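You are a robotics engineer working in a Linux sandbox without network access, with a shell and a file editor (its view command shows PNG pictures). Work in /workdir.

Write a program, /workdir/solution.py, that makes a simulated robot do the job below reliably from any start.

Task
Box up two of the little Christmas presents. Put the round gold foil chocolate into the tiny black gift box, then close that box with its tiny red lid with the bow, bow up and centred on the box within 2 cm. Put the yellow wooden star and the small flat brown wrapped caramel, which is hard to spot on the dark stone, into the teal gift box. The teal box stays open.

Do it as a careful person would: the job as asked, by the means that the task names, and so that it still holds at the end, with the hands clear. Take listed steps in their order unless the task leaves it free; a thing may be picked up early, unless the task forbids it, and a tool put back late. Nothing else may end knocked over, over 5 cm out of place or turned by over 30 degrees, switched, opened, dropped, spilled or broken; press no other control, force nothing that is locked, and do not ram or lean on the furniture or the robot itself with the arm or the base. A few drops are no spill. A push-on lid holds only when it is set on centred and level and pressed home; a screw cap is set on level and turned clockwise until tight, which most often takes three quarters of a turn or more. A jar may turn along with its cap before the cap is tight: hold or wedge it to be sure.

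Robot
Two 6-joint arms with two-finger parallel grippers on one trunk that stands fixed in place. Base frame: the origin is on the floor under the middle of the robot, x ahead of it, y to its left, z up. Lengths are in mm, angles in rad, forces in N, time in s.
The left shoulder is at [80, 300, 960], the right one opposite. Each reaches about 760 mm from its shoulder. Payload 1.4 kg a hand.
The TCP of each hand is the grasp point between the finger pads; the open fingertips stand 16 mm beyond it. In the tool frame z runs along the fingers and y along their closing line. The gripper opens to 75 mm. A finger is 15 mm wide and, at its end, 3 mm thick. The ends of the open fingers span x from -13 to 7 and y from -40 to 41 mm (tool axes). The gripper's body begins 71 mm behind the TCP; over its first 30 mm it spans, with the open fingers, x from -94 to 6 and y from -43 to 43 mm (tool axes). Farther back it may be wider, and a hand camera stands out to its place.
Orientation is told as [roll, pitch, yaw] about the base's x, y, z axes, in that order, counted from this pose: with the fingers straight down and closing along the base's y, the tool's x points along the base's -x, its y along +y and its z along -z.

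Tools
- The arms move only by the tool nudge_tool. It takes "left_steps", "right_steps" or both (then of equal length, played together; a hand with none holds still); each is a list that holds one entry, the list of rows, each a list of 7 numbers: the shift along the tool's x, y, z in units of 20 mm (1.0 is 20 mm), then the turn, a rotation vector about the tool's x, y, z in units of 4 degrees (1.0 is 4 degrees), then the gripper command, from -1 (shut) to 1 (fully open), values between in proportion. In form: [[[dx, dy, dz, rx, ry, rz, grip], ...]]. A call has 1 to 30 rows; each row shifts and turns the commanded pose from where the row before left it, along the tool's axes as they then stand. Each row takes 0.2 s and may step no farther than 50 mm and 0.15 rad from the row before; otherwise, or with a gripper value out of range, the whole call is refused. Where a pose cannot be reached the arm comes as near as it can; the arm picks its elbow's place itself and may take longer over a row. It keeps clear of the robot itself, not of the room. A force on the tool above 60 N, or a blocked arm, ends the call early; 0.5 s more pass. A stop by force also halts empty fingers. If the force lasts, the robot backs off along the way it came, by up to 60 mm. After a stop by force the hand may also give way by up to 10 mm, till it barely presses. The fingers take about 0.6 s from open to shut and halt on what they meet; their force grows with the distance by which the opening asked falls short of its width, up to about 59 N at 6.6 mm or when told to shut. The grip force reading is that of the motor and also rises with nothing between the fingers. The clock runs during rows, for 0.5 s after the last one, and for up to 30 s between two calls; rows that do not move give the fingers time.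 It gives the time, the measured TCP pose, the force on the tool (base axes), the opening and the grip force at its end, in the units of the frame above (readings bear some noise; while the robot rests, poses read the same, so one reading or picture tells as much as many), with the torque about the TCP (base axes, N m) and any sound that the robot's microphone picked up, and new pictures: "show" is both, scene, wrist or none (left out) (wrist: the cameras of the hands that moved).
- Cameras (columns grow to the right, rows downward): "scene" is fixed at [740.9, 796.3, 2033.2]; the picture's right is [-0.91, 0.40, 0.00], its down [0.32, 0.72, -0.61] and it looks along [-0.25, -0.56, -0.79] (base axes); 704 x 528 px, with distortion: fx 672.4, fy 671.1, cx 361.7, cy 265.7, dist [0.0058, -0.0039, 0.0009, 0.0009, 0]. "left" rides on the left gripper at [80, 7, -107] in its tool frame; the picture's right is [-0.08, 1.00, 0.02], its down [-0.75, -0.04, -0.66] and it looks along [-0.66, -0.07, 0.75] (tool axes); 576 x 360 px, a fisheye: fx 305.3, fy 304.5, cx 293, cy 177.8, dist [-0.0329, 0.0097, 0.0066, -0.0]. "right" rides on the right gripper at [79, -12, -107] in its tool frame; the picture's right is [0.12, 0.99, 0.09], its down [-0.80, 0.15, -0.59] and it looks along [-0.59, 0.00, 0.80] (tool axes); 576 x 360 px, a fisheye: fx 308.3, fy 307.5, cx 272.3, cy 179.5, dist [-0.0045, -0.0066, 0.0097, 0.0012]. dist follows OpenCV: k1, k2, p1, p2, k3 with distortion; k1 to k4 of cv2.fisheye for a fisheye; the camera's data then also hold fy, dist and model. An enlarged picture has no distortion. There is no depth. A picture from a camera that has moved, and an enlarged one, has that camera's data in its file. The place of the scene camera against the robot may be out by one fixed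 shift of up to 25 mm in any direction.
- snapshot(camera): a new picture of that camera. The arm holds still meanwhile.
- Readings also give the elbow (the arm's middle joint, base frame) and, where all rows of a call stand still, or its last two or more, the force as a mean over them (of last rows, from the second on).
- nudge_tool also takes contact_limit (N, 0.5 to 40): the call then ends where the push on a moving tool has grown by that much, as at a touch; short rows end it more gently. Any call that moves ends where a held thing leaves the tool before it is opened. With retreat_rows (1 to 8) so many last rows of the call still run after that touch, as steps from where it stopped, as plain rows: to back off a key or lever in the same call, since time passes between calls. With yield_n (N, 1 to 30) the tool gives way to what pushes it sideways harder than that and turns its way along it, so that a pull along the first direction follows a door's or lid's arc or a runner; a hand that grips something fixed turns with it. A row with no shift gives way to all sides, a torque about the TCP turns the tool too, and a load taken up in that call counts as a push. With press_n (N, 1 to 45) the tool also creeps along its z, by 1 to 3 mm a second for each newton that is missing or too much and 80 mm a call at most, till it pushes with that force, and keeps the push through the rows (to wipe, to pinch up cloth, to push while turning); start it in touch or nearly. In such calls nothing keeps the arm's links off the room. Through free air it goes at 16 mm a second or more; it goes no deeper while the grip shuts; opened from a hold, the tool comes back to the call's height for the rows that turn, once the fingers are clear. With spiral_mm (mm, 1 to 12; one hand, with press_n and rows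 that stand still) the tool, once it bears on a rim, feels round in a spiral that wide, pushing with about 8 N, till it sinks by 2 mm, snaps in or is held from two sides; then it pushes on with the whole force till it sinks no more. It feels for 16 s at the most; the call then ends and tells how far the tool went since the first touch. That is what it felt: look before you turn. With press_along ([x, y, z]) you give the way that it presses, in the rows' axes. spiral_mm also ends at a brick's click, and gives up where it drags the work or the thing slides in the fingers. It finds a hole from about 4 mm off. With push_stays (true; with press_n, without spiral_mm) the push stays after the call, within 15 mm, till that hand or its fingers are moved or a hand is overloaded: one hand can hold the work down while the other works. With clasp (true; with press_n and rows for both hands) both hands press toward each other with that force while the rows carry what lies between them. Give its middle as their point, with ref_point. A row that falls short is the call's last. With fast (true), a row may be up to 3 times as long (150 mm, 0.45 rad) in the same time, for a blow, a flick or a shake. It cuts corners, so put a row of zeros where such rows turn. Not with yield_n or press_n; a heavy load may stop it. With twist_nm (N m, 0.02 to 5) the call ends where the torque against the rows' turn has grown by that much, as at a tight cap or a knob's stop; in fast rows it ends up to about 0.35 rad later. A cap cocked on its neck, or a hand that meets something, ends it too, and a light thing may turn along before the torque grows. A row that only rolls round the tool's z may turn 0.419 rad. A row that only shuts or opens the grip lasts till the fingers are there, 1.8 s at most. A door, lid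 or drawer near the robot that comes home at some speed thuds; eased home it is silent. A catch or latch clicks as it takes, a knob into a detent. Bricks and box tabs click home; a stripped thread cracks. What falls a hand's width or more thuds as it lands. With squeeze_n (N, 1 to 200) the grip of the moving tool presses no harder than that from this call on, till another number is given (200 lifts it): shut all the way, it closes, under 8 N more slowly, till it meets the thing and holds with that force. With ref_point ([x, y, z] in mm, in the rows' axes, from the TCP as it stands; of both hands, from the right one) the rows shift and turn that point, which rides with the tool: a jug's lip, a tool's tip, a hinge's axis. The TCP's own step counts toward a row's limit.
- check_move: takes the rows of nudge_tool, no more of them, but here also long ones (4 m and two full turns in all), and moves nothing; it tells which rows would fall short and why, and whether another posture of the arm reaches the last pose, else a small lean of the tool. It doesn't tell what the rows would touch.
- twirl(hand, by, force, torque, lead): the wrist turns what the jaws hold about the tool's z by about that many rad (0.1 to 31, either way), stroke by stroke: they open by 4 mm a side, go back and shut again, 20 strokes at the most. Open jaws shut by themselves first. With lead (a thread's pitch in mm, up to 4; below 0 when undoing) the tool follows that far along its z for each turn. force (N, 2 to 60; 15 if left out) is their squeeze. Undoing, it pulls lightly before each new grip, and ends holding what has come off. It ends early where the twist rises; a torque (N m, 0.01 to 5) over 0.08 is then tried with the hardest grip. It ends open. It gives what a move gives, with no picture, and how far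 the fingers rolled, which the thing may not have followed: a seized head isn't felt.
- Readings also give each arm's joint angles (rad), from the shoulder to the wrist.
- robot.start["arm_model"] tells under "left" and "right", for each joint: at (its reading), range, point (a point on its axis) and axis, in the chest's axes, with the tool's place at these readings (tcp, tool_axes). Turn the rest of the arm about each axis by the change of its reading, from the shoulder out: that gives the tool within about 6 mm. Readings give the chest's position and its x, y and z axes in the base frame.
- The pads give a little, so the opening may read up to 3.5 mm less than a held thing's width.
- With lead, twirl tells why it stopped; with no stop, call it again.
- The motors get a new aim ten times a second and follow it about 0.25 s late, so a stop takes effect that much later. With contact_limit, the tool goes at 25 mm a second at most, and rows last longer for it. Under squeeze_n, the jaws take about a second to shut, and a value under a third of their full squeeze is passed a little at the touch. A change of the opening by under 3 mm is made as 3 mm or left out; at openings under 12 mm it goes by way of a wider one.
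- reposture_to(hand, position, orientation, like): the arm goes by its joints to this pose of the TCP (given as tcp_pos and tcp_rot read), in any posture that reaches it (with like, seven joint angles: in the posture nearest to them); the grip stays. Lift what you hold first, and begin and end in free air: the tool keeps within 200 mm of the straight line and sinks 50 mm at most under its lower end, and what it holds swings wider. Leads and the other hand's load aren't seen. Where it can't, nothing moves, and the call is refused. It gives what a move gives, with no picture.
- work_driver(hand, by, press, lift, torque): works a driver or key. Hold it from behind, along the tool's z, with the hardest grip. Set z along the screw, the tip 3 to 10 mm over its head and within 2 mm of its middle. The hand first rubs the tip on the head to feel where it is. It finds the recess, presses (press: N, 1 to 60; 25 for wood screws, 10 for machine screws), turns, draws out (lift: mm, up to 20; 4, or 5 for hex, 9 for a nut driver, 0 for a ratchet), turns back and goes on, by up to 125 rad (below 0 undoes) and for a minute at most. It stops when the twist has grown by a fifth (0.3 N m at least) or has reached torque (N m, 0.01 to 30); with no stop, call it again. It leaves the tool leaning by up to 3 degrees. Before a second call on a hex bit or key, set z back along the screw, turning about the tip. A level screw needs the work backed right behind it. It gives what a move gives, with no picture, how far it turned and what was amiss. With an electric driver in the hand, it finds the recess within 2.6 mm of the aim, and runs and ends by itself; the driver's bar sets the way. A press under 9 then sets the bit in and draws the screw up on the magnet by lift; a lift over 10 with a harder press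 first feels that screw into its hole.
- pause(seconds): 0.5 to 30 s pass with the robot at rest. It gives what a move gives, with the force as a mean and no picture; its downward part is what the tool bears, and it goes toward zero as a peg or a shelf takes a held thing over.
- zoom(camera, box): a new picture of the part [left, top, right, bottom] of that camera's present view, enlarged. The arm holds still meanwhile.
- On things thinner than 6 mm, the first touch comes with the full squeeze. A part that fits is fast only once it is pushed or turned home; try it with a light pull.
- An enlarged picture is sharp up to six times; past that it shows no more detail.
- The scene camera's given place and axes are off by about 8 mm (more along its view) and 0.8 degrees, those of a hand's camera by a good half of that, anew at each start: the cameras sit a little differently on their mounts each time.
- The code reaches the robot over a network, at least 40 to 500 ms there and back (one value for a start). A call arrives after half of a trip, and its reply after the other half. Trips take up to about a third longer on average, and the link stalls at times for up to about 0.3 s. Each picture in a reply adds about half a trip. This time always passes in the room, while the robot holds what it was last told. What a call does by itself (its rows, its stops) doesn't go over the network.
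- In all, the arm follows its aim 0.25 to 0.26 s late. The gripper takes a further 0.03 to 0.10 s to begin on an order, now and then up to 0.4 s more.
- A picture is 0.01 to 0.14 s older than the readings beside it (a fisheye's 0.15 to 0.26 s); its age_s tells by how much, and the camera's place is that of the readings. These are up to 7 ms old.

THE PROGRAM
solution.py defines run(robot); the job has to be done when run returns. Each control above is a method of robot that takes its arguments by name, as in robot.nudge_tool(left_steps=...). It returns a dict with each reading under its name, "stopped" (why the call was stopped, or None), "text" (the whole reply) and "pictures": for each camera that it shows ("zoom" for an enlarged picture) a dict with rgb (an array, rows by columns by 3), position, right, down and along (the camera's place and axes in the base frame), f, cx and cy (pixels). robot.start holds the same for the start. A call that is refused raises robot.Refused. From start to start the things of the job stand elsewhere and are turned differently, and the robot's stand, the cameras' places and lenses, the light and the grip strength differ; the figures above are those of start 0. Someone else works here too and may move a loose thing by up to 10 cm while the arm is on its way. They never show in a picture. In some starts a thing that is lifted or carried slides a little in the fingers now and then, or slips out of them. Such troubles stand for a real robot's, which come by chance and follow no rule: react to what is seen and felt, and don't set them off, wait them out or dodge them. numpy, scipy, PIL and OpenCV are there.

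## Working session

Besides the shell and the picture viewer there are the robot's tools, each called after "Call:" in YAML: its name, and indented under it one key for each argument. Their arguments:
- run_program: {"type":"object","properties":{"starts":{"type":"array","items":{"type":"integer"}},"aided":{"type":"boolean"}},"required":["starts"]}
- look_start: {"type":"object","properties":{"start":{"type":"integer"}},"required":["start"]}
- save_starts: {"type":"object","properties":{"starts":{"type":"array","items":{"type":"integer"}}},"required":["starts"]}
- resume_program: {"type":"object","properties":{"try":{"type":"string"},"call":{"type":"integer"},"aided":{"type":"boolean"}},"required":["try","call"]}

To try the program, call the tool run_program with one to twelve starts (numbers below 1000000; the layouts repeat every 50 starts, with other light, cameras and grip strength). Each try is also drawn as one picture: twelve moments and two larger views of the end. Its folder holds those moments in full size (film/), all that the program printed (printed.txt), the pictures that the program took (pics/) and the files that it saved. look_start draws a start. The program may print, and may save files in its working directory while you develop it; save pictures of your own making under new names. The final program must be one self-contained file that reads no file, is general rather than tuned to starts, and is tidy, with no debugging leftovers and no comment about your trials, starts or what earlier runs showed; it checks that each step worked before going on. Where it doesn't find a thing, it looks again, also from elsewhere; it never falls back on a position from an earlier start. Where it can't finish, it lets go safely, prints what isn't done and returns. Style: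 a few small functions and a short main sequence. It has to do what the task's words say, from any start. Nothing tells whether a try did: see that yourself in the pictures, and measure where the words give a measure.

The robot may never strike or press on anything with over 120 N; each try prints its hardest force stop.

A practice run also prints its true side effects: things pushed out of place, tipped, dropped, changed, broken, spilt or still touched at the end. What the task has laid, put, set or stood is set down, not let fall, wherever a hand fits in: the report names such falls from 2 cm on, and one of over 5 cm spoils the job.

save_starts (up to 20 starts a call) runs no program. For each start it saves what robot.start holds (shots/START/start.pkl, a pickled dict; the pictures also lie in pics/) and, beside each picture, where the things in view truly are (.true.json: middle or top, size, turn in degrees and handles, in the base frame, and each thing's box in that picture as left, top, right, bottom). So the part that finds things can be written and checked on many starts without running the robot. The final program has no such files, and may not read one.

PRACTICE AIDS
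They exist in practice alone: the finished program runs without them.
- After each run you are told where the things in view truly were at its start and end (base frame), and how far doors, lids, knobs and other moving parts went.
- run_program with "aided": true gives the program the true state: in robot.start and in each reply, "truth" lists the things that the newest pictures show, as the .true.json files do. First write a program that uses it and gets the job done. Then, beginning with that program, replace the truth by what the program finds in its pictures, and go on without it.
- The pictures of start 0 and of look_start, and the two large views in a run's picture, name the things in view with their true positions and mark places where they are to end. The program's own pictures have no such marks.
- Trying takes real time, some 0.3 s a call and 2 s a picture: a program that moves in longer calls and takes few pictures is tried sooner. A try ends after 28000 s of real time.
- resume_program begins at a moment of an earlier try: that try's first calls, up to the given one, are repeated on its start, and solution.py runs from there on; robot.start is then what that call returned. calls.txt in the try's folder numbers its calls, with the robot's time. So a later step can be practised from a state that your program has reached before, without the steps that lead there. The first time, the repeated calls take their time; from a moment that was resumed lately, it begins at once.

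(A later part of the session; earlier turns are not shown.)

```bash
cd /workdir && cat dev/parts/p0* dev/parts/p1* dev/parts/p2*
```

```text
"""Box up the presents."""
from dataclasses import dataclass, replace
from functools import cached_property

import cv2
import numpy as np
from numpy.linalg import inv, norm
from scipy import ndimage
from scipy.optimize import least_squares, minimize
from scipy.spatial import ConvexHull
from scipy.spatial.transform import Rotation

SHOULDER_OUT, UPPER_ARM, FOREARM, WRIST = 20.0, 264.0, 252.2, 74.0
WRIST_TO_TCP = np.array([44.0, 0.0, 166.3])
JOINT_RANGE = np.array([[-1.3, -1.0, 0.15, -1.2, -1.2, -2.04], [1.3, 1.6, 2.6, 1.75, 1.2, 2.04]])
JOINT_SPARE = np.array([0.1, 0.1, 0.12, 0.04, 0.1, 0.04])
ARM_ERRORS = np.r_[np.full(6, 0.04), np.full(3, 30.0)]    # usual offsets of the joints and of the arm's foot
FULL_GAP = 75.0
GRASP_ROOM = 15.0                                         # how much wider than a thing the fingers open
TIP_HEIGHT, HOUSING_HEIGHT = 2.0, 4.0                     # least heights above the counter
LEANS = np.radians([-20, -10, 0, 10, 20, 28, 35, 41, 46, 50, 52])
LID_OFF, LID_ASKEW = 9.0, 0.3                             # how far a lid may be off its box
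MOVES = 7                                                 # for each thing, at the most
STAGING_COST = 4.0
PAD = np.array([-1.0, 0.0, 9.0])                          # the point between the pads that holds small things
PARKED = (170, 470, 100)
OUTLOOKS = [(450, 380, 115, 0.31), (470, 210, 115, 0.38), (450, 40, 115, 0.52, 0.44)]
WRIST_BOX = [108, 0, 468, 360]
COUNTER_HEIGHT = 910.0                                    # a first guess, which the survey corrects
MAP_CORNER, MAP_SIZE = np.array([280.0, -660.0]), np.array([630.0, 1320.0])
GRAIN_CELL = 0.7
SLIDE_AND_TURN = np.eye(6)[[0, 1, 5]]
MM_PER_STEP = np.repeat([1, 200], 3)                      # weighs a shift and a rotation vector alike


class Setback(Exception):
    """A step did not work, or something is not where it was."""


# ---------------------------------------------------------------- geometry

def pose(position=(0, 0, 0), axes=np.eye(3)):
    """A 4 x 4 pose, or a stack of them."""
    position, axes = np.asarray(position, float), np.asarray(axes)
    out = np.zeros(np.broadcast_shapes(position.shape[:-1], axes.shape[:-2]) + (4, 4))
    out[..., :3, :3], out[..., :3, 3], out[..., 3, 3] = axes, position, 1
    return out


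def turn(axis, angle):
    """The pose turned by an angle, or by each of many, about "x", "y" or "z"."""
    angle = np.asarray(angle, float)
    axes = Rotation.from_euler(axis, angle.reshape(-1, 1)).as_matrix()
    return pose(axes=axes.reshape(angle.shape + (3, 3)))


def upright(x, y, yaw, z=0.0):
    return pose(np.stack(np.broadcast_arrays(x, y, z), -1)) @ turn("z", yaw)


def raised(place, height):
    return pose((0, 0, height)) @ place


def shrunk(place, factor):
    return pose(place[:3, 3] / factor, place[:3, :3])


def heading(place):
    return np.arctan2(place[..., 1, 0], place[..., 0, 0])


def apart(one, other):
    return norm(one[:2, 3] - other[:2, 3])


def carry(place, points):
    """Points given in a pose's frame, or in each of many, as seen from outside."""
    return np.asarray(points, float) @ np.swapaxes(place[..., :3, :3], -1, -2) + place[..., None, :3, 3]


def shifted(place, step):
    """The pose moved by a shift and a rotation vector, both in outer axes."""
    return pose(place[:3, 3] + step[:3], Rotation.from_rotvec(step[3:]).as_matrix() @ place[:3, :3])


def step_between(start, end):
    twist = Rotation.from_matrix(end[..., :3, :3] @ np.swapaxes(start[..., :3, :3], -1, -2)).as_rotvec()
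    return np.concatenate([end[..., :3, 3] - start[..., :3, 3], twist], -1)


def grid(*values):
    return np.stack(np.meshgrid(*values, indexing="ij"), -1).reshape(-1, len(values))


def tool_pose(joints):
    """Forward kinematics, from the point of the first axis at shoulder height."""
    swing, shoulder, elbow, pitch, side, roll = np.moveaxis(joints, -1, 0)
    return (turn("z", swing) @ pose((SHOULDER_OUT, 0, 0)) @ turn("y", shoulder) @ pose((0, 0, UPPER_ARM))
            @ turn("y", elbow) @ pose((0, 0, FOREARM)) @ turn("y", pitch) @ pose((0, 0, WRIST))
            @ turn("x", -side) @ turn("z", roll) @ pose(WRIST_TO_TCP))


def joint_angles(tool, least_elbow=0.0):
    """Inverse of tool_pose for one or many poses; out of reach, the arm points toward them."""
    wrist = tool[..., :3, 3] - tool[..., :3, :3] @ WRIST_TO_TCP
    swing = np.arctan2(wrist[..., 1], wrist[..., 0])
    axes = (turn("z", -swing) @ tool)[..., :3, :3]
    slope = np.pi - np.arctan2(axes[..., 0, 2], -axes[..., 2, 2])
    out = np.hypot(wrist[..., 0], wrist[..., 1]) - SHOULDER_OUT - WRIST * np.sin(slope)
    up = wrist[..., 2] - WRIST * np.cos(slope)
    elbow = np.arccos(np.clip((out**2 + up**2 - UPPER_ARM**2 - FOREARM**2) / (2 * UPPER_ARM * FOREARM), -1, np.cos(least_elbow)))
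    shoulder = np.arctan2(out, up) - np.arctan2(FOREARM * np.sin(elbow), UPPER_ARM + FOREARM * np.cos(elbow))
    side = np.arcsin(np.clip(axes[..., 1, 2], -1, 1))
    roll = np.arctan2(axes[..., 1, 0], axes[..., 1, 1])
    return np.stack([swing, shoulder, elbow, slope - shoulder - elbow, side, roll], -1)


# ---------------------------------------------------------------- shapes

@dataclass(eq=False)
class Shape:
    """A thing as convex parts, with its origin under its middle."""
    name: str
    parts: list
    tint: tuple            # weights on log red, green and blue that make it stand out from its ground
    period: float = np.pi  # the least turn that leaves it looking the same
    glossy: bool = False   # shows its tint only when seen from above
    sure: float = 0.45     # the outline score from which it counts as seen
    walls: list = None     # the solid parts of a hollow thing
    patch: "Shape" = None  # a part with a tint of its own that is easier to spot
    grips: list = ()       # x, y, heading of the hand, and the width between the pads
    slant: float = 0.0     # how far the closing line may comfortably slope
    waist: float = 4.0     # how high the fingertips may be and still hold it
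    squeeze: float = 5.0
    pinch: float = np.inf  # how far the fingers may close beyond the touch
    slack: float = 5.0     # how far they open to let go in a box

    @cached_property
    def corners(self):
        return np.vstack(self.parts)

    @cached_property
    def radius(self):
        return norm(self.corners[:, :2], axis=1).max()

    @cached_property
    def size(self):
        return np.r_[np.ptp(self.corners[:, :2], axis=0), self.corners[:, 2].max()]

    @cached_property
    def skin(self):
        return wire(self.parts, 6)

    def squashed(self, axis, width):
        """The shape pressed together to a width along an axis."""
        def press(shape):
            return shape and replace(shape, parts=[part @ matrix for part in shape.parts], patch=press(shape.patch))
        matrix = np.eye(3) - max(1 - width / np.ptp(self.corners @ axis), 0) * np.outer(axis, axis)
        return press(self)


def block(length, width, foot, top):
    return grid([-length / 2, length / 2], [-width / 2, width / 2], [foot, top])


def ring(along, across, height, count=16):
    angle = np.arange(count) * 2 * np.pi / count
    return np.c_[along * np.cos(angle), across * np.sin(angle), np.full(count, height)]


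def repeated(part, count):
    return list(carry(turn("z", np.arange(count) * 2 * np.pi / count), part))


def open_box(name, length, width, height, wall, **looks):
    ends = repeated(block(wall, width, 0, height) + ((length - wall) / 2, 0, 0), 2)
    sides = repeated(block(length, wall, 0, height) + (0, (width - wall) / 2, 0), 2)
    return Shape(name, [block(length, width, 0, height)], walls=[block(length, width, 0, 2), *ends, *sides], **looks)


def wire(parts, spacing):
    """Points along the edges of convex parts."""
    edges = [part[[face[i - 1], face[i]]] for part in parts for face in ConvexHull(part).simplices for i in range(3)]
    points = np.vstack([*parts, *(np.linspace(a, b, 2 + int(norm(a - b) / spacing)) for a, b in edges)])
    return points[np.unique(points // spacing, axis=0, return_index=True)[1]]


def placed(places, *but):
    """The parts of all the shapes at their places, but for some."""
    return [carry(place, part) for shape, place in places.items() if shape not in but for part in shape.parts]


def finger_parts(gap, sections=4):
    """Both fingers in the tool frame, section by section from the tips."""
    cuts = [grid([back, 6.5], [gap / 2 + inner, gap / 2 + outer], [z]) for z, back, inner, outer in FINGER_CUTS]
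    return [np.vstack(cuts[i:i + 2]) * (1, side, 1) for i in range(sections) for side in (1, -1)]


def hand_points(gap):
    """Points all over a hand in the tool frame, for one gap or for each of many."""
    return HAND + np.multiply.outer(np.asarray(gap) / 2, HAND_SPREAD)


FINGER_CUTS = [(16, -5, 0, 2.6), (-10, -30, 1.0, 9.0), (-33, -52, 2, 20), (-54, -94, 3, 30), (-75, -94, 3, 30)]
FINGER = np.vstack([np.linspace((x0, a[3], a[0]), (x1, b[3], b[0]), 9) for a, b in zip(FINGER_CUTS, FINGER_CUTS[1:4])
                    for x0, x1 in ((6.5, 6.5), (a[1], b[1]))])
HOUSING = [grid([-100, 12], [-62, 62], [-100, -62]), grid([-130, 10], [-45, 45], [-200, -125]),
           carry(pose((89, 0, -114)) @ turn("y", -0.65), block(34, 60, -16, 16))]
HAND = np.vstack([FINGER, FINGER * (1, -1, 1), wire(HOUSING, 16)])
HAND_SPREAD = np.outer(np.repeat([1, -1, 0], [len(FINGER), len(FINGER), len(HAND) - 2 * len(FINGER)]), (0, 1, 0))

STAR_POINT = [(x, y, z) for x, y in ((0, 0), (15.3, -11.1), (38, 0), (15.3, 11.1)) for z in (0, 16)]
BLACK_BOX = open_box("black box", 48, 34, 27, 2, tint=(-4, -4, 5))
TEAL_BOX = open_box("teal box", 100.5, 100.5, 62, 4, tint=(-4, 3, 1), period=np.pi / 2, sure=0.35)
CHOCOLATE = Shape("chocolate", [np.vstack([ring(r, r, z) for r, z in ((9, 0), (11.5, 4), (11.5, 9), (9, 14), (4, 17.5))])],
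                  (3, 5, -8), 0.1, grips=[(0, 0, yaw, 23) for yaw in np.arange(24) * np.pi / 12], slant=0.35)
BOW = np.vstack([ring(r, 0.75 * r, z) for r, z in ((26.2, 10.3), (29.4, 12.6), (27.7, 16.4), (19, 20.4))])
LID = Shape("lid", [block(48.5, 35.5, 4.2, 7.5), BOW], (1, -6, 4), sure=0.4, patch=Shape("bow", [BOW], (5, -5, 0)),
            grips=[(0, 0, i * np.pi / 2, (44, 58)[i % 2]) for i in range(4)], slant=0.08, waist=8, pinch=5, slack=20)
STAR = Shape("star", repeated(STAR_POINT, 5), (3, 3, -5), 0.4 * np.pi, slant=0.12, waist=8, squeeze=22,
             grips=[(-back * np.cos(yaw), -back * np.sin(yaw), yaw + flip, 44)
                    for back, yaw, flip in grid([19, 27], np.arange(5) * 0.4 * np.pi, [0, np.pi])])
CARAMEL = Shape("caramel", [np.vstack([block(90, 16, 4, 8), block(40, 26, 0, 10), block(55, 10, 0, 18)])], (14, -7, -10), glossy=True, sure=0.35,
                grips=[(0, 0, 0, 26), (0, 0, np.pi, 26)], slant=0.25)
BOX_OF = {CHOCOLATE: BLACK_BOX, LID: BLACK_BOX, STAR: TEAL_BOX, CARAMEL: TEAL_BOX}
```

```bash
cd /workdir && cat dev/parts/p3* dev/parts/p4*
```

```text
# ---------------------------------------------------------------- pictures

@dataclass
class View:
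    """A picture without distortion. Wholly black pixels count as unseen."""
    rgb: np.ndarray
    lens: np.ndarray
    place: np.ndarray

    @classmethod
    def of(cls, picture):
        lens = np.array([[picture["f"], 0, picture["cx"]], [0, picture["f"], picture["cy"]], [0, 0, 1]])
        axes = Rotation.from_matrix(np.c_[picture["right"], picture["down"], picture["along"]]).as_matrix()
        return cls(np.maximum(picture["rgb"], 1).astype(np.uint8), lens, pose(picture["position"], axes))

    def moved(self, step):
        return replace(self, place=shifted(self.place, np.asarray(step)))

    def seen_from(self, frame):
        return replace(self, place=frame @ self.place)

    def project(self, points):
        ahead = (np.asarray(points) - self.place[:3, 3]) @ self.place[:3, :3] @ self.lens.T
        return ahead[..., :2] / np.maximum(ahead[..., 2:], 1)

    def ground(self, pixels):
        rays = np.c_[pixels, np.ones(len(pixels))] @ inv(self.lens).T @ self.place[:3, :3].T
        return self.place[:3, 3] - rays * (self.place[2, 3] / rays[:, 2:])

    def at_height(self, place, z):
        """The place at another height that lies on the same line of sight."""
        ray = self.place[:3, 3] - place[:3, 3]
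        return pose(ray * (z - place[2, 3]) / ray[2]) @ place

    def sees(self, points):
        return ndimage.map_coordinates(self.rgb[..., 0], self.project(points).T[::-1], order=0) > 0

    def from_above(self, corner, size, cell):
        """The picture laid out on the counter, with x along rows and y down columns."""
        to_pixel = self.lens @ inv(self.place)[:3] @ [[cell, 0, corner[0]], [0, cell, corner[1]], [0, 0, 0], [0, 0, 1]]
        columns, rows = np.round(np.asarray(size) / cell).astype(int)
        plan = cv2.warpPerspective(self.rgb, to_pixel, (columns, rows), flags=cv2.INTER_LINEAR | cv2.WARP_INVERSE_MAP)
        plan[to_pixel[2, 0] * np.arange(columns) + to_pixel[2, 1] * np.arange(rows)[:, None] < -to_pixel[2, 2]] = 0
        return plan

    def around(self, point, radius, cell):
        """A small square view centred on a point, where a pixel spans `cell` mm."""
        ray = (point - self.place[:3, 3]) @ self.place[:3, :3]
        axes = Rotation.from_euler("YX", [np.arctan2(ray[0], ray[2]), -np.arcsin(ray[1] / norm(ray))]).as_matrix()
        size = int(2 * radius / cell)
        lens = np.array([[norm(ray) / cell, 0, size / 2], [0, norm(ray) / cell, size / 2], [0, 0, 1]])
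        fine = int(np.clip(np.ceil(self.lens[0, 0] / lens[0, 0]), 1, 4))
        shrink = np.array([[1, 0, (1 - fine) / 2], [0, 1, (1 - fine) / 2], [0, 0, fine]])
        rgb = cv2.warpPerspective(self.rgb, self.lens @ axes @ inv(lens) @ shrink, (size * fine,) * 2,
                                  flags=cv2.INTER_LINEAR | cv2.WARP_INVERSE_MAP).astype(np.float32)
        rgb[rgb == 0] = np.nan
        return View(cv2.resize(rgb, (size, size), interpolation=cv2.INTER_AREA), lens, self.place @ pose(axes=axes))

    def silhouette(self, parts, place):
        mask = np.zeros(self.rgb.shape[:2], np.uint8)
        for part in parts:
            corners = np.clip(self.project(carry(place, part)), -8000, 8000)
            cv2.fillConvexPoly(mask, cv2.convexHull(np.round(corners * 16).astype(np.int32)), 1, shift=4)
        return mask

    def without(self, parts, place=pose(), margin=9):
        """The view with something that stands in the way blacked out."""
        hidden = cv2.dilate(self.silhouette(parts, place), np.ones((margin, margin)))
        return replace(self, rgb=self.rgb * (1 - hidden[..., None]))


def colours(view, part, place):
    """Log red and blue against green for each square millimetre of a part; NaN around it."""
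    view = view.around(carry(place, part).mean(0), norm(np.ptp(part, axis=0)) / 2 + 3, 1.0)
    tone = np.log(cv2.GaussianBlur(view.rgb, (3, 3), 0) + 5)
    return np.where(view.silhouette([part], place)[..., None], tone[..., ::2] - tone[..., 1:2], np.nan)


def area_of(colour, view, part, place):
    """How many square millimetres of a part show a colour."""
    alike = norm(colours(view, part, place) - colour, axis=2) < 0.2 + 0.25 * norm(colour)
    return cv2.morphologyEx(np.uint8(alike), cv2.MORPH_OPEN, np.ones((3, 3))).sum()


def sample(image, pixels):
    return cv2.remap(image, pixels.astype(np.float32), None, cv2.INTER_LINEAR, borderValue=np.nan)


class Contrast:
    """Scores how well a shape's outline parts its own tint from the ground, near one place of a view."""

    def __init__(self, view, shape, place, leeway, reach):
        self.shape, cell = shape, reach / 2
        middle = carry(place, shape.corners).mean(0)
        self.view = view.around(middle, 1.15 * norm(shape.size) / 2 + leeway + 3 * reach, cell)
        self.tint = cv2.GaussianBlur(np.log(self.view.rgb + 5) @ np.float32(shape.tint), (5, 5), 1.1)

    def outline(self, place, count):
        contours, _ = cv2.findContours(self.view.silhouette(self.shape.parts, place), cv2.RETR_EXTERNAL, cv2.CHAIN_APPROX_NONE)
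        contours = [c[:, 0] for c in contours] or [np.zeros((1, 2))]
        points = np.vstack(contours)
        along = np.vstack([np.roll(c, -3, 0) - np.roll(c, 3, 0) for c in contours])
        inward = along[:, ::-1] * (1, -1) / (norm(along, axis=1, keepdims=True) + 1e-6)
        every = max(1, len(points) // count)
        return points[::every], inward[::every]

    def score(self, place, shifts=np.zeros((1, 2)), count=1000):
        """From 0 (nothing there) toward 1, for each shift of the outline in pixels."""
        points, inward = self.outline(place, count)
        points = points + shifts[:, None]
        rise = sample(self.tint, points + 2 * inward) - sample(self.tint, points - 2 * inward)
        seen = np.isfinite(rise).sum(1)
        return np.nansum(rise / (1 + abs(rise)), 1) / np.maximum(seen, 0.6 * len(inward))


def showing(views, shape, place):
    """How clearly the views show a shape at a place."""
    return np.mean([Contrast(view, part, place, 0, 1.5).score(place) for view in views for part in (shape, shape.patch) if part])


def fit(views, shape, place, ways=SLIDE_AND_TURN, reaches=(3.0, 1.2, 0.5)):
    """Refine a pose along some ways, each a shift and a rotation vector. Returns it with its score."""
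    ways = np.asarray(ways) * np.repeat([1, 2 / norm(shape.size)], 3)
    for reach in reaches:
        judges = [Contrast(view, part, place, 3 * reach, reach) for view in views for part in (shape, shape.patch) if part]
        simplex = np.vstack([np.zeros(len(ways)), reach * np.eye(len(ways))])
        best = minimize(lambda x: -np.mean([judge.score(shifted(place, x @ ways)) for judge in judges]), simplex[0],
                        method="Nelder-Mead", options=dict(initial_simplex=simplex, xatol=0.1 * reach, fatol=0.01))
        place = shifted(place, best.x @ ways)
    return place, showing(views, shape, place)


def search(view, shape, spots, keep=5):
    """The best places and scores for a shape standing at any of the spots (x, y), best first."""
    if not len(spots):
        return []
    tile = 0.1 * norm(view.place[:3, 3] - np.r_[spots.mean(0), 0])
    tiles = np.floor((spots - spots.min(0)) / tile) @ (1, 1000)
    yaws = np.linspace(0, shape.period, int(np.ceil(shape.period * shape.radius / 6)), endpoint=False)
    rough = []
    for key in np.unique(tiles):
        group = np.c_[spots[tiles == key], np.full(np.sum(tiles == key), shape.size[2] / 2)]
        middle = group.mean(0)
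        judge = Contrast(view, shape.patch or shape, upright(*middle[:2], 0), tile, 3.0)
        shifts = judge.view.project(group) - judge.view.project(middle)
        scores = np.array([judge.score(upright(*middle[:2], yaw), shifts, 30) for yaw in yaws])
        yaw, spot = np.unravel_index(scores.argmax(), scores.shape)
        rough.append((upright(*group[spot, :2], yaws[yaw]), scores.max()))
    rough.sort(key=lambda found: -found[1])
    return sorted((fit([view], shape, place) for place, _ in rough[:keep]), key=lambda found: -found[1])


# ---------------------------------------------------------------- the counter

def grain(view, corner, size):
    """The stone's fine speckle seen from above, at even strength; 0 where unseen."""
    plan = view.from_above(corner, size, GRAIN_CELL)
    grey = np.log(plan.mean(2, dtype=np.float32) + 6)
    speckle = cv2.GaussianBlur(grey, (0, 0), 1.0) - cv2.GaussianBlur(grey, (0, 0), 3.5)
    speckle /= np.sqrt(cv2.GaussianBlur(speckle**2, (0, 0), 5)) + 0.004
    return speckle * cv2.erode(plan.all(2).astype(np.uint8), np.ones((13, 13)))


def match_grain(view, stone, leeway, patch=48, span=432):
    """Rows of x, y where the view puts a patch of stone and x, y where the map has it."""
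    start = ((view.place[:2, 3] + 130 * view.place[:2, 2] - MAP_CORNER) / GRAIN_CELL).astype(int) - span // 2
    seen = grain(view, MAP_CORNER + start * GRAIN_CELL, [span * GRAIN_CELL] * 2)
    known = cv2.warpAffine(stone, np.c_[np.eye(2), leeway - start], (span + 2 * leeway,) * 2)
    pairs = []
    for i, j in grid(*[np.arange(0, span - patch + 1, patch // 2)] * 2):
        piece, wide = seen[j:j + patch, i:i + patch], patch + 2 * leeway
        if np.mean(piece != 0) < 0.75:
            continue
        likeness = cv2.matchTemplate(known[j:j + wide, i:i + wide], piece, cv2.TM_CCORR) / patch**2
        _, peak, _, (x, y) = cv2.minMaxLoc(likeness)
        if peak > 0.12 and 0 < min(x, y) and max(x, y) < 2 * leeway:
            before, after = likeness[[y, y - 1], [x - 1, x]], likeness[[y, y + 1], [x + 1, x]]
            shift = np.array([x, y]) - leeway + (before - after) / (2 * (before + after) - 4 * peak)
            middle = MAP_CORNER + (start + (i, j) + (patch - 1) / 2) * GRAIN_CELL
            pairs.append([*middle, *(middle + shift * GRAIN_CELL)])
    return np.reshape(pairs, (-1, 4))


def register(view, stone, leeways, doubt):
    """Find a hand camera's place from the grain. Returns the view, points and their pixels, or None."""
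    guess, spread = view, doubt / MM_PER_STEP
    for leeway in leeways:
        pairs = match_grain(view, stone, leeway)
        if len(pairs) >= 8:
            model = cv2.estimateAffine2D if leeway > 20 else cv2.findHomography
            _, agree = model(pairs[:, :2].copy(), pairs[:, 2:].copy(), method=cv2.RANSAC,
                             ransacReprojThreshold=0.7 + leeway / 30, maxIters=20000)
            pairs = pairs[agree.ravel() > 0]
        if len(pairs) < 8:
            return None
        pixels, points = view.project(np.insert(pairs[:, :2], 2, 0, 1)), np.insert(pairs[:, 2:], 2, 0, 1)

        def misfit(step):
            return np.r_[(guess.moved(step).project(points) - pixels).ravel(), step / spread]
        view = guess.moved(least_squares(misfit, np.zeros(6), loss="soft_l1", x_scale=spread).x)
    return (view, points, pixels) if len(points) >= 14 else None


def disc(radius):
    return cv2.getStructuringElement(cv2.MORPH_ELLIPSE, (2 * int(radius) + 1,) * 2)


def on_map(layer, points):
    """The values of a map, one cell to the millimetre, under some points."""
    cells = np.clip(points[..., :2] - MAP_CORNER + 0.5, 0, MAP_SIZE - 1).astype(np.int32)
    return layer[cells[..., 1], cells[..., 0]]


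def bare_stone(view):
    """A map of the empty counter: the largest area that no clear edge crosses."""
    plan = replace(view, rgb=cv2.blur(view.rgb, (3, 3))).from_above(MAP_CORNER, MAP_SIZE, 1)
    tone = cv2.GaussianBlur(np.log(cv2.medianBlur(plan, 7) + np.float32(20)), (0, 0), 1)
    slope = cv2.morphologyEx(3 * tone - 2 * tone.mean(2, keepdims=True), cv2.MORPH_GRADIENT, disc(2)).max(2)
    count, edges, stats, _ = cv2.connectedComponentsWithStats(np.uint8(slope > 0.14))
    clear = (ndimage.maximum(slope, edges, range(count)) > 0.28) & (stats[:, cv2.CC_STAT_AREA] > 120)
    count, areas = cv2.connectedComponents(cv2.erode(np.uint8(~clear[edges] & plan.all(2)), disc(5)))
    shares = np.bincount(on_map(areas, grid(range(520, 720, 4), range(-200, 200, 4))), minlength=count + 1)
    return cv2.dilate(np.uint8(areas == 1 + shares[1:].argmax()), disc(5))


class Counter:
    """The scene camera's picture of the counter. Its top is the plane z = 0 of all places."""

    def __init__(self, robot):
        self.robot = robot
        camera = View.of(robot.start["pictures"]["scene"])
        self.view = View(camera.rgb.repeat(4, 0).repeat(4, 1), np.diag([4, 4, 1]) @ camera.lens,
                         raised(camera.place, -COUNTER_HEIGHT))
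        self.photograph()

    def photograph(self):
        """Piece a sharp picture of the working area together from enlarged tiles."""
        rgb = np.zeros_like(self.view.rgb)
        tile = np.array(rgb.shape[1::-1]) // 16
        area = self.view.project(grid(np.arange(360, 830, 10), np.arange(-560, 541, 10), [0]))
        for corner in grid(range(4), range(4)):
            if np.all(area // (4 * tile) == corner, 1).sum() > 15:
                box = np.r_[corner * tile, (corner + 1) * tile].tolist()
                part = View.of(self.robot.zoom(camera="scene", box=box)["pictures"]["zoom"])
                to_whole = self.view.lens @ inv(part.lens) @ [[1, 0, -2], [0, 1, -2], [0, 0, 1]]
                cv2.warpAffine(cv2.copyMakeBorder(part.rgb, 2, 2, 2, 2, cv2.BORDER_REPLICATE), to_whole[:2],
                               rgb.shape[1::-1], rgb, cv2.INTER_LINEAR, cv2.BORDER_TRANSPARENT)
        self.adopt(replace(self.view, rgb=rgb))

    def close_up(self, place):
        """A new enlarged view of the surroundings of a place."""
        half = np.array([58, 44])
        middle = np.clip(self.view.project(place[:3, 3]) // 4, half, np.array(self.view.rgb.shape[1::-1]) // 4 - half)
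        picture = self.robot.zoom(camera="scene", box=np.r_[middle - half, middle + half].astype(int).tolist())
        return replace(View.of(picture["pictures"]["zoom"]), place=self.view.place)

    def adopt(self, view):
        self.view, self.stone, self.bare = view, grain(view, MAP_CORNER, MAP_SIZE), bare_stone(view)

    def extend(self, view):
        """Add the grain that a hand's camera sees nearby and the scene camera does not."""
        near = cv2.circle(np.zeros_like(self.stone), np.int32((view.place[:2, 3] - MAP_CORNER) / GRAIN_CELL), 420, 1, -1)
        self.stone = np.where(self.stone == 0, near * grain(view, MAP_CORNER, MAP_SIZE), self.stone)

    def register(self, view, lost=False):
        """Like register; for a camera that may be lost, many other tilts of it are tried too."""
        tries = [(view, (16, 5), 2), (view, (50, 14, 5), 3)]
        if lost:
            tilts = sorted(grid([0, 1, -1, 2, -2], [0, 1, -1], [0, 1.5, -1.5]), key=norm)
            tries = [(view.moved(np.r_[0, 0, 0, 0.07 * view.place[:3, :3] @ tilt]), (80, 14, 5), 25) for tilt in tilts]
        return next(filter(None, (register(guess, self.stone, *how) for guess, *how in tries)), None)

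    def level(self, fixes):
        """Correct the scene camera's tilt, so that it lays the grain out as the hands' registered views do."""
        middle = pose((550, 0, 0))

        def tilted(angles):
            return replace(self.view, place=middle @ turn("x", angles[0]) @ turn("y", angles[1]) @ inv(middle) @ self.view.place)

        def misfit(x):
            return np.concatenate([(view.moved(step).ground(pixels) - tilted(x).ground(self.view.project(points))).ravel()
                                   for (view, points, pixels), step in zip(fixes, x[2:].reshape(-1, 6))] + [5 * x[:2]])
        self.adopt(tilted(least_squares(misfit, np.zeros(2 + 6 * len(fixes)), loss="soft_l1", f_scale=0.15, x_scale="jac").x))

    def islands(self, shape):
        """The spots where something of about this shape's size stands, with bare stone around it."""
        rim = disc(shape.radius + 22) - np.pad(disc(shape.radius + 14), 8)
        around = cv2.filter2D(np.float32(self.bare), -1, rim / rim.sum(), borderType=cv2.BORDER_CONSTANT)
        spots = grid(range(340, 830, 3), range(-560, 560, 3), [shape.size[2] / 2])
        seen = self.view.ground(self.view.project(spots))
        return spots[(on_map(cv2.dilate(self.bare, disc(5)), seen) == 0) & (on_map(around, seen) > 0.35), :2]

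    def find(self, shape, others, last):
        """The likeliest place of a thing on the counter, away from the others, or None. Out of sight, it stays."""
        view, spots = self.view.without(placed(others), margin=3), self.islands(shape)
        spots = spots[view.sees(np.insert(spots, 2, shape.size[2] / 2, 1))]

        def merit(found):
            place, score = found
            judge = Contrast(self.view, shape, place, 10, 3.0)
            points, inward = judge.outline(place, 60)
            outside, inside = (on_map(self.bare, judge.view.ground(points + way * inward)) for way in (-7, 2))
            return score + 0.4 * np.mean(outside > inside)
        again = [] if last is None else [fit([view], shape, view.at_height(last, 0))]
        if again and view.sees(carry(last, shape.skin)).mean() < 0.8:
            return again[0][0] if again[0][1] > shape.sure else view.at_height(last, 0)
        seen = [found for found in search(view, shape, spots, 7) + again if found[1] > shape.sure]
        return max(seen, key=merit)[0] if seen else None

    def clutter(self, places):
        """A map of how high the things that are no part of the job can be, judged by their outlines."""
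        view = self.view.without([carry(place, shape.corners) for shape, place in places.items()], margin=45)
        front = ndimage.minimum_filter1d(np.where(self.bare.any(1), self.bare.argmax(1), MAP_SIZE[0]), 121)
        covered = np.uint8((self.bare == 0) & (np.arange(MAP_SIZE[0]) > front[:, None] + 15))
        unknown = covered * view.from_above(MAP_CORNER, MAP_SIZE, 1).all(2)
        heights = np.float32(18) * cv2.morphologyEx(unknown, cv2.MORPH_OPEN, disc(6))
        column = cv2.morphologyEx(unknown, cv2.MORPH_OPEN, disc(25))
        for height in range(10, 190, 10):
            spread = view.place[2, 3] / (view.place[2, 3] - height)
            shadow = np.c_[spread * np.eye(2), (1 - spread) * (view.place[:2, 3] - MAP_CORNER)]
            column &= cv2.warpAffine(covered, shadow, covered.shape[::-1], flags=cv2.WARP_INVERSE_MAP, borderValue=1)
            heights[column > 0] = height + 10
        return heights
```

```bash
cd /workdir && cat dev/parts/p5* dev/parts/p6*
```

```text
# ---------------------------------------------------------------- the hands

class Hand:
    """One arm. It learns from its camera where its fingers truly are."""

    def __init__(self, robot, name):
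        self.robot, self.name, self.side = robot, name, 1 if name == "left" else -1
        self.base = pose((60, 300 * self.side, 960 - COUNTER_HEIGHT))
        self.errors, self.fixes, self.mount = np.zeros(9), [], pose()
        self.opening, self.load, self.hold = FULL_GAP, None, pose()
        self.read(robot.start)
        self.aim = self.joints

    def read(self, reply):
        axes = Rotation.from_euler("xyz", reply[self.name + "_tcp_rot"]).as_matrix() @ np.diag([-1, 1, -1])
        self.reading = pose(reply[self.name + "_tcp_pos"], axes)
        self.joints = joint_angles(inv(self.base) @ raised(self.reading, -COUNTER_HEIGHT))
        self.gap = reply[self.name + "_finger_gap"]

    def place_at(self, joints, errors=None):
        errors = self.errors if errors is None else errors
        return pose(errors[6:]) @ self.base @ tool_pose(joints + errors[:6])

    def joints_for(self, place):
        return joint_angles(inv(pose(self.errors[6:]) @ self.base) @ place, JOINT_RANGE[0, 2] + self.errors[2]) - self.errors[:6]

    @property
    def place(self):
        return self.place_at(self.joints)

    def bearing(self, point):
        return np.arctan2(point[1] - self.base[1, 3], point[0] - self.base[0, 3])

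    def posture(self, x, outward, z, lean=0.0, roll=0.0):
        """Joint angles for a place on this arm's side, with the fingers leaning away from the arm."""
        y = outward * self.side
        return self.joints_for(upright(x, y, self.bearing((x, y)), z) @ turn("y", np.pi - lean) @ turn("z", roll * self.side))

    def lifted(self, joints, height):
        """The same posture, swung up about the shoulder until the fingers are that much higher."""
        reach = norm(tool_pose(joints)[..., :2, 3], axis=-1) - SHOULDER_OUT
        return joints - np.multiply.outer(height / reach, np.eye(6)[1])

    def above(self, place, height):
        joints = self.joints_for(place)
        return self.place_at(self.lifted(joints, height)) @ inv(self.place_at(joints)) @ place

    def strain(self, places):
        """A cost for nearing the joints' limits at some places; infinite beyond them."""
        joints = self.joints_for(places)
        room = np.minimum(joints - JOINT_RANGE[0], JOINT_RANGE[1] - joints) - JOINT_SPARE
        return np.where(room.min(-1) > 0, np.maximum(1 - room / 0.3, 0)**2 @ (3, 3, 6, 3, 3, 3), np.inf)

    def send(self, aims, **options):
        """Move the aim through joint angles, one row for each."""
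        while len(aims):
            batch = aims[:30]
            tools = tool_pose(np.vstack([self.aim, batch]))
            rows = [[*step[:3] / 20, *np.degrees(step[3:]) / 4, 2 * self.opening / FULL_GAP - 1]
                    for step in step_between(pose(), inv(tools[:-1]) @ tools[1:])]
            reply = self.robot.nudge_tool(**{self.name + "_steps": [np.array(rows).tolist()]}, **options)
            self.read(reply)
            stop = reply["stopped"] or ("out of reach" if "out of reach" in reply["text"] else None)
            done = 1 + norm(batch - self.joints, axis=1).argmin() if stop else len(batch)
            self.aim, aims = self.joints if stop else batch[-1], aims[done:]
            if stop and "left the tool" not in stop:    # also told when a thing only settles, so the camera decides
                raise Setback(f"the {self.name} arm stopped: {stop}")

    def follow(self, path, stride=30):
        """Go through a list of joint angles, by about `stride` mm a row at most."""
        aims = [self.aim]
        for joints in np.clip(path, *JOINT_RANGE):
            course = tool_pose(np.linspace(aims[-1], joints, 11))
            length = 10 * norm(np.reshape(step_between(course[:-1], course[1:]) * np.repeat([1, 290], 3), (-1, 3)), axis=1).max()
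            aims += list(np.linspace(aims[-1], joints, 2 + int(length / stride))[1:])
        self.send(np.array(aims[1:] + aims[-1:]))

    def steer(self, goal):
        """Move the aim by as much as the fingers are off a place nearby."""
        swung = self.above(self.place, goal[2, 3] - self.place[2, 3])
        if norm(step_between(swung, goal)[3:]) < 0.02:
            goal = pose(goal[:3, 3], swung[:3, :3])
        self.follow([self.joints_for(shifted(self.place_at(self.aim), step_between(self.place, goal)))], stride=7)

    def grip(self, opening, **options):
        self.opening = min(opening, FULL_GAP)
        self.send(np.tile(self.aim, (3, 1)), **options)

    def glance(self):
        """The hand camera's view, placed in the tool frame."""
        view = View.of(self.robot.zoom(camera=self.name, box=WRIST_BOX)["pictures"]["zoom"])
        return view.seen_from(self.mount @ inv(self.reading))

    def find_fingers(self):
        """Correct the camera's place on its bracket by where it sees the open fingers."""
        fingers = Shape("fingers", finger_parts(self.gap, 2), (-2, -1, 0))
        self.mount = inv(fit([self.glance()], fingers, pose(), np.eye(6)[:3], (3.0, 3.0, 1.2, 0.6))[0]) @ self.mount

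    def learn(self, joints, place):
        """Refit the arm's errors to the places found so far, trusting the newest most."""
        self.fixes = [fix for fix in self.fixes if norm(fix[0] - joints) > 0.12] + [(joints, place)]
        angles, places = map(np.array, zip(*self.fixes))
        doubt = np.r_[2 + norm(angles[:-1] - joints, axis=1), 0.15]

        def misfit(errors):
            steps = step_between(self.place_at(angles, errors), places)
            return np.r_[(steps * MM_PER_STEP / doubt[:, None]).ravel(), errors / ARM_ERRORS]
        self.errors = least_squares(misfit, self.errors, x_scale=ARM_ERRORS).x


def oversize(fixes):
    """By what factor the places found for the hands are too far apart for the arms' joint angles."""
    spread = np.r_[0.03, 0.02, ARM_ERRORS[:6], ARM_ERRORS]

    def misfit(x):
        errors = {"left": np.r_[x[2:8], x[14:]], "right": x[8:]}
        steps = [step_between(turn("z", x[1]) @ hand.place_at(joints, errors[hand.name]), shrunk(place, 1 + x[0]))
                 for hand, joints, place in fixes]
        return np.r_[np.ravel(steps * MM_PER_STEP), x / spread]
    return 1 + least_squares(misfit, np.zeros(len(spread)), x_scale=spread).x[0]


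# ---------------------------------------------------------------- planning

class Terrain:
    """Maps of the heights on the counter, widened by safety margins."""

    def __init__(self, clutter, places, box=None):
        layers = {shape: self.draw(shape, place, clutter.shape) for shape, place in places.items()}
        self.tight = cv2.dilate(np.max([0 * clutter, *layers.values()], 0), disc(2))
        self.loose = cv2.dilate(self.tight, disc(4))
        around = np.max([clutter, *(layers[shape] for shape in layers if shape is not box)], 0)
        self.near, self.wide = cv2.dilate(around, disc(5)), cv2.dilate(around, disc(12))
        self.travel = cv2.dilate(np.maximum(self.tight, clutter), disc(22))

    @staticmethod
    def draw(shape, place, size):
        layer = np.zeros(size, np.float32)
        for part in shape.walls or shape.parts:
            corners = carry(place, part)
            outline = cv2.convexHull(np.int32(16 * (corners[:, :2] - MAP_CORNER)))
            cv2.fillConvexPoly(layer, outline, corners[:, 2].max(), shift=4)
        return layer

    def crowding(self, tools, gaps):
        """A cost for how close a hand comes to things it has no business with."""
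        near, wide = (np.sqrt(np.maximum(hand_depth(layer, tools, gaps), 0)) for layer in (self.near, self.wide))
        return near + 0.3 * wide


def depth(layer, places, points):
    """How far points that ride on each of the places reach below a map of heights."""
    points = carry(places, points)
    return np.max(on_map(layer, points) - points[..., 2], -1)


def hand_depth(layer, tools, gaps):
    batches = np.array_split(np.arange(len(tools)), 1 + len(tools) // 300)
    return np.concatenate([depth(layer, tools[batch], hand_points(gaps[batch])) for batch in batches])


def grasps_of(thing):
    """Tool poses in a thing's frame with the fingertips just off the counter, their widths and their costs."""
    choice = grid(range(len(thing.grips)), LEANS, [0, -1, 1, -2, 2])
    (x, y, yaw, widths), lean, slant = np.array(thing.grips)[choice[:, 0].astype(int)].T, choice[:, 1], choice[:, 2]
    tools = upright(x, y, yaw) @ turn("x", slant * thing.slant) @ turn("y", np.pi - lean) @ pose(-PAD)
    heights = carry(tools, hand_points(widths + GRASP_ROOM))[..., 2]
    tips = heights[:, HAND[:, 2] > PAD[2]].min(1)
    lifts = np.maximum(TIP_HEIGHT - tips, HOUSING_HEIGHT - heights[:, HAND[:, 2] < 0].min(1))
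    tools[:, 2, 3] += lifts
    fine = tips + lifts < thing.waist
    return tools[fine], widths[fine], (((lean - 0.3) / 0.5)**2 + slant**2)[fine]


def reach_costs(hand, terrain, places, grasps, widths):
    """For each place (rows) and grasp, the cost of taking a thing up or setting it down there."""
    tools = places[:, None] @ grasps
    costs = hand.strain(tools)
    able = np.isfinite(costs)
    gaps = np.broadcast_to(widths + GRASP_ROOM, able.shape)[able]
    costs[able] += np.where(hand_depth(terrain.tight, tools[able], gaps) > 0, np.inf, terrain.crowding(tools[able], gaps))
    return costs


def seats_for(hand, terrain, thing, box, box_place):
    """Poses in which a thing touches down in or on a box, how far it then settles, and their costs."""
    if thing is LID:
        return box_place @ upright(0, 0, [0, np.pi], box.size[2]), np.zeros(2), np.zeros(2)
    shifts = [0, -7, 7] if box is TEAL_BOX else [0]
    x, y, yaw, tilt = grid(shifts, shifts, np.arange(24) * np.pi / 12, [0, -0.25, 0.25, 0.5, 0.75]).T
    outward, middle = turn("z", hand.bearing(box_place[:3, 3])), thing.size[2] / 2
    seats = (pose(carry(box_place, np.c_[x, y, 0 * x])) @ outward @ turn("y", -tilt) @ inv(outward)
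             @ turn("z", heading(box_place) + yaw) @ pose((0, 0, -middle)))
    heights = depth(terrain.tight, seats, thing.skin)
    seats[:, 2, 3] += heights
    fits = heights < box.size[2] - 8
    costs = (tilt / 0.3)**2 + np.hypot(x, y) / 20 + 2 * (depth(terrain.loose, seats, thing.skin) > 20)
    return seats[fits], (heights - heights.min())[fits], costs[fits]


def seat_costs(hand, terrain, thing, seating, grasps, widths):
    """For each seat (rows) and grasp, its cost and the tool's pose at which the fingers let go."""
    seats, settles, awkward = seating
    tools = seats[:, None] @ grasps
    able = np.isfinite(hand.strain(tools))
    rows, columns = np.nonzero(able)
    gaps = widths[columns] + thing.slack
    lifts = np.maximum(hand_depth(terrain.tight, tools[able], gaps), 0) * (thing is not LID)
    tools[rows, columns, 2, 3] += lifts
    falls, costs = lifts + settles[rows], np.full(able.shape, np.inf)
    costs[able] = np.where(falls < 43, falls / 8 + np.maximum(falls - 16, 0) / 2, np.inf) + awkward[rows] + hand.strain(tools[able])
    costs[costs > costs.min(0) + 3] = np.inf
    rows, columns = np.nonzero(np.isfinite(costs))
    costs[rows, columns] += terrain.crowding(tools[rows, columns], widths[columns] + thing.slack)
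    return costs, tools


def staging_places(counter, terrain, thing):
    """Free places, well in from the edge, where one hand can leave a thing for the other."""
    free = cv2.morphologyEx(counter.bare, cv2.MORPH_CLOSE, disc(6)) & (terrain.near == 0)
    spots = grid(range(400, 700, 10), range(-200, 201, 10))
    room = on_map(cv2.distanceTransform(free, cv2.DIST_L2, 5), spots) - thing.radius
    costs = np.hypot(spots[:, 0] - 60, abs(spots[:, 1]) + 300) + 3 * np.maximum(40 - room, 0) + 1000 * (room < 8)
    chosen = []
    for spot in spots[np.argsort(costs)]:
        if len(chosen) < 3 and all(norm(spot - other) > 35 for other in chosen):
            chosen.append(spot)
    return np.array([upright(*spot, yaw) for spot in chosen for yaw in np.arange(0, thing.period, 0.2)])


def plan_move(hands, counter, terrain, thing, box, places):
    """The best next move of a thing: hand, grasp, width, and a staging place unless it goes straight to the box."""
    grasps, widths, awkward = grasps_of(thing)
    stages = staging_places(counter, terrain(thing), thing)
    on_counter = np.concatenate([[places[thing]], stages])
    reach = np.array([reach_costs(hand, terrain(thing), on_counter, grasps, widths) for hand in hands])
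    at_box = terrain(thing, box)
    seat = np.array([seat_costs(hand, at_box, thing, seats_for(hand, at_box, thing, box, places[box]), grasps, widths)[0].min(0)
                     for hand in hands]) + awkward
    take, stage = reach[:, :1] + awkward, reach[:, 1:]
    onward = np.min(stage + seat[:, None], (0, 2)) + STAGING_COST
    totals = take + np.concatenate([seat[:, None] - awkward, stage + onward[:, None]], 1)
    if not np.isfinite(totals.min()):
        raise Setback(f"no hand can bring the {thing.name} to the {box.name}")
    hand, way, grasp = np.unravel_index(totals.argmin(), totals.shape)
    return hands[hand], grasps[grasp], widths[grasp], stages[way - 1] if way else None
```

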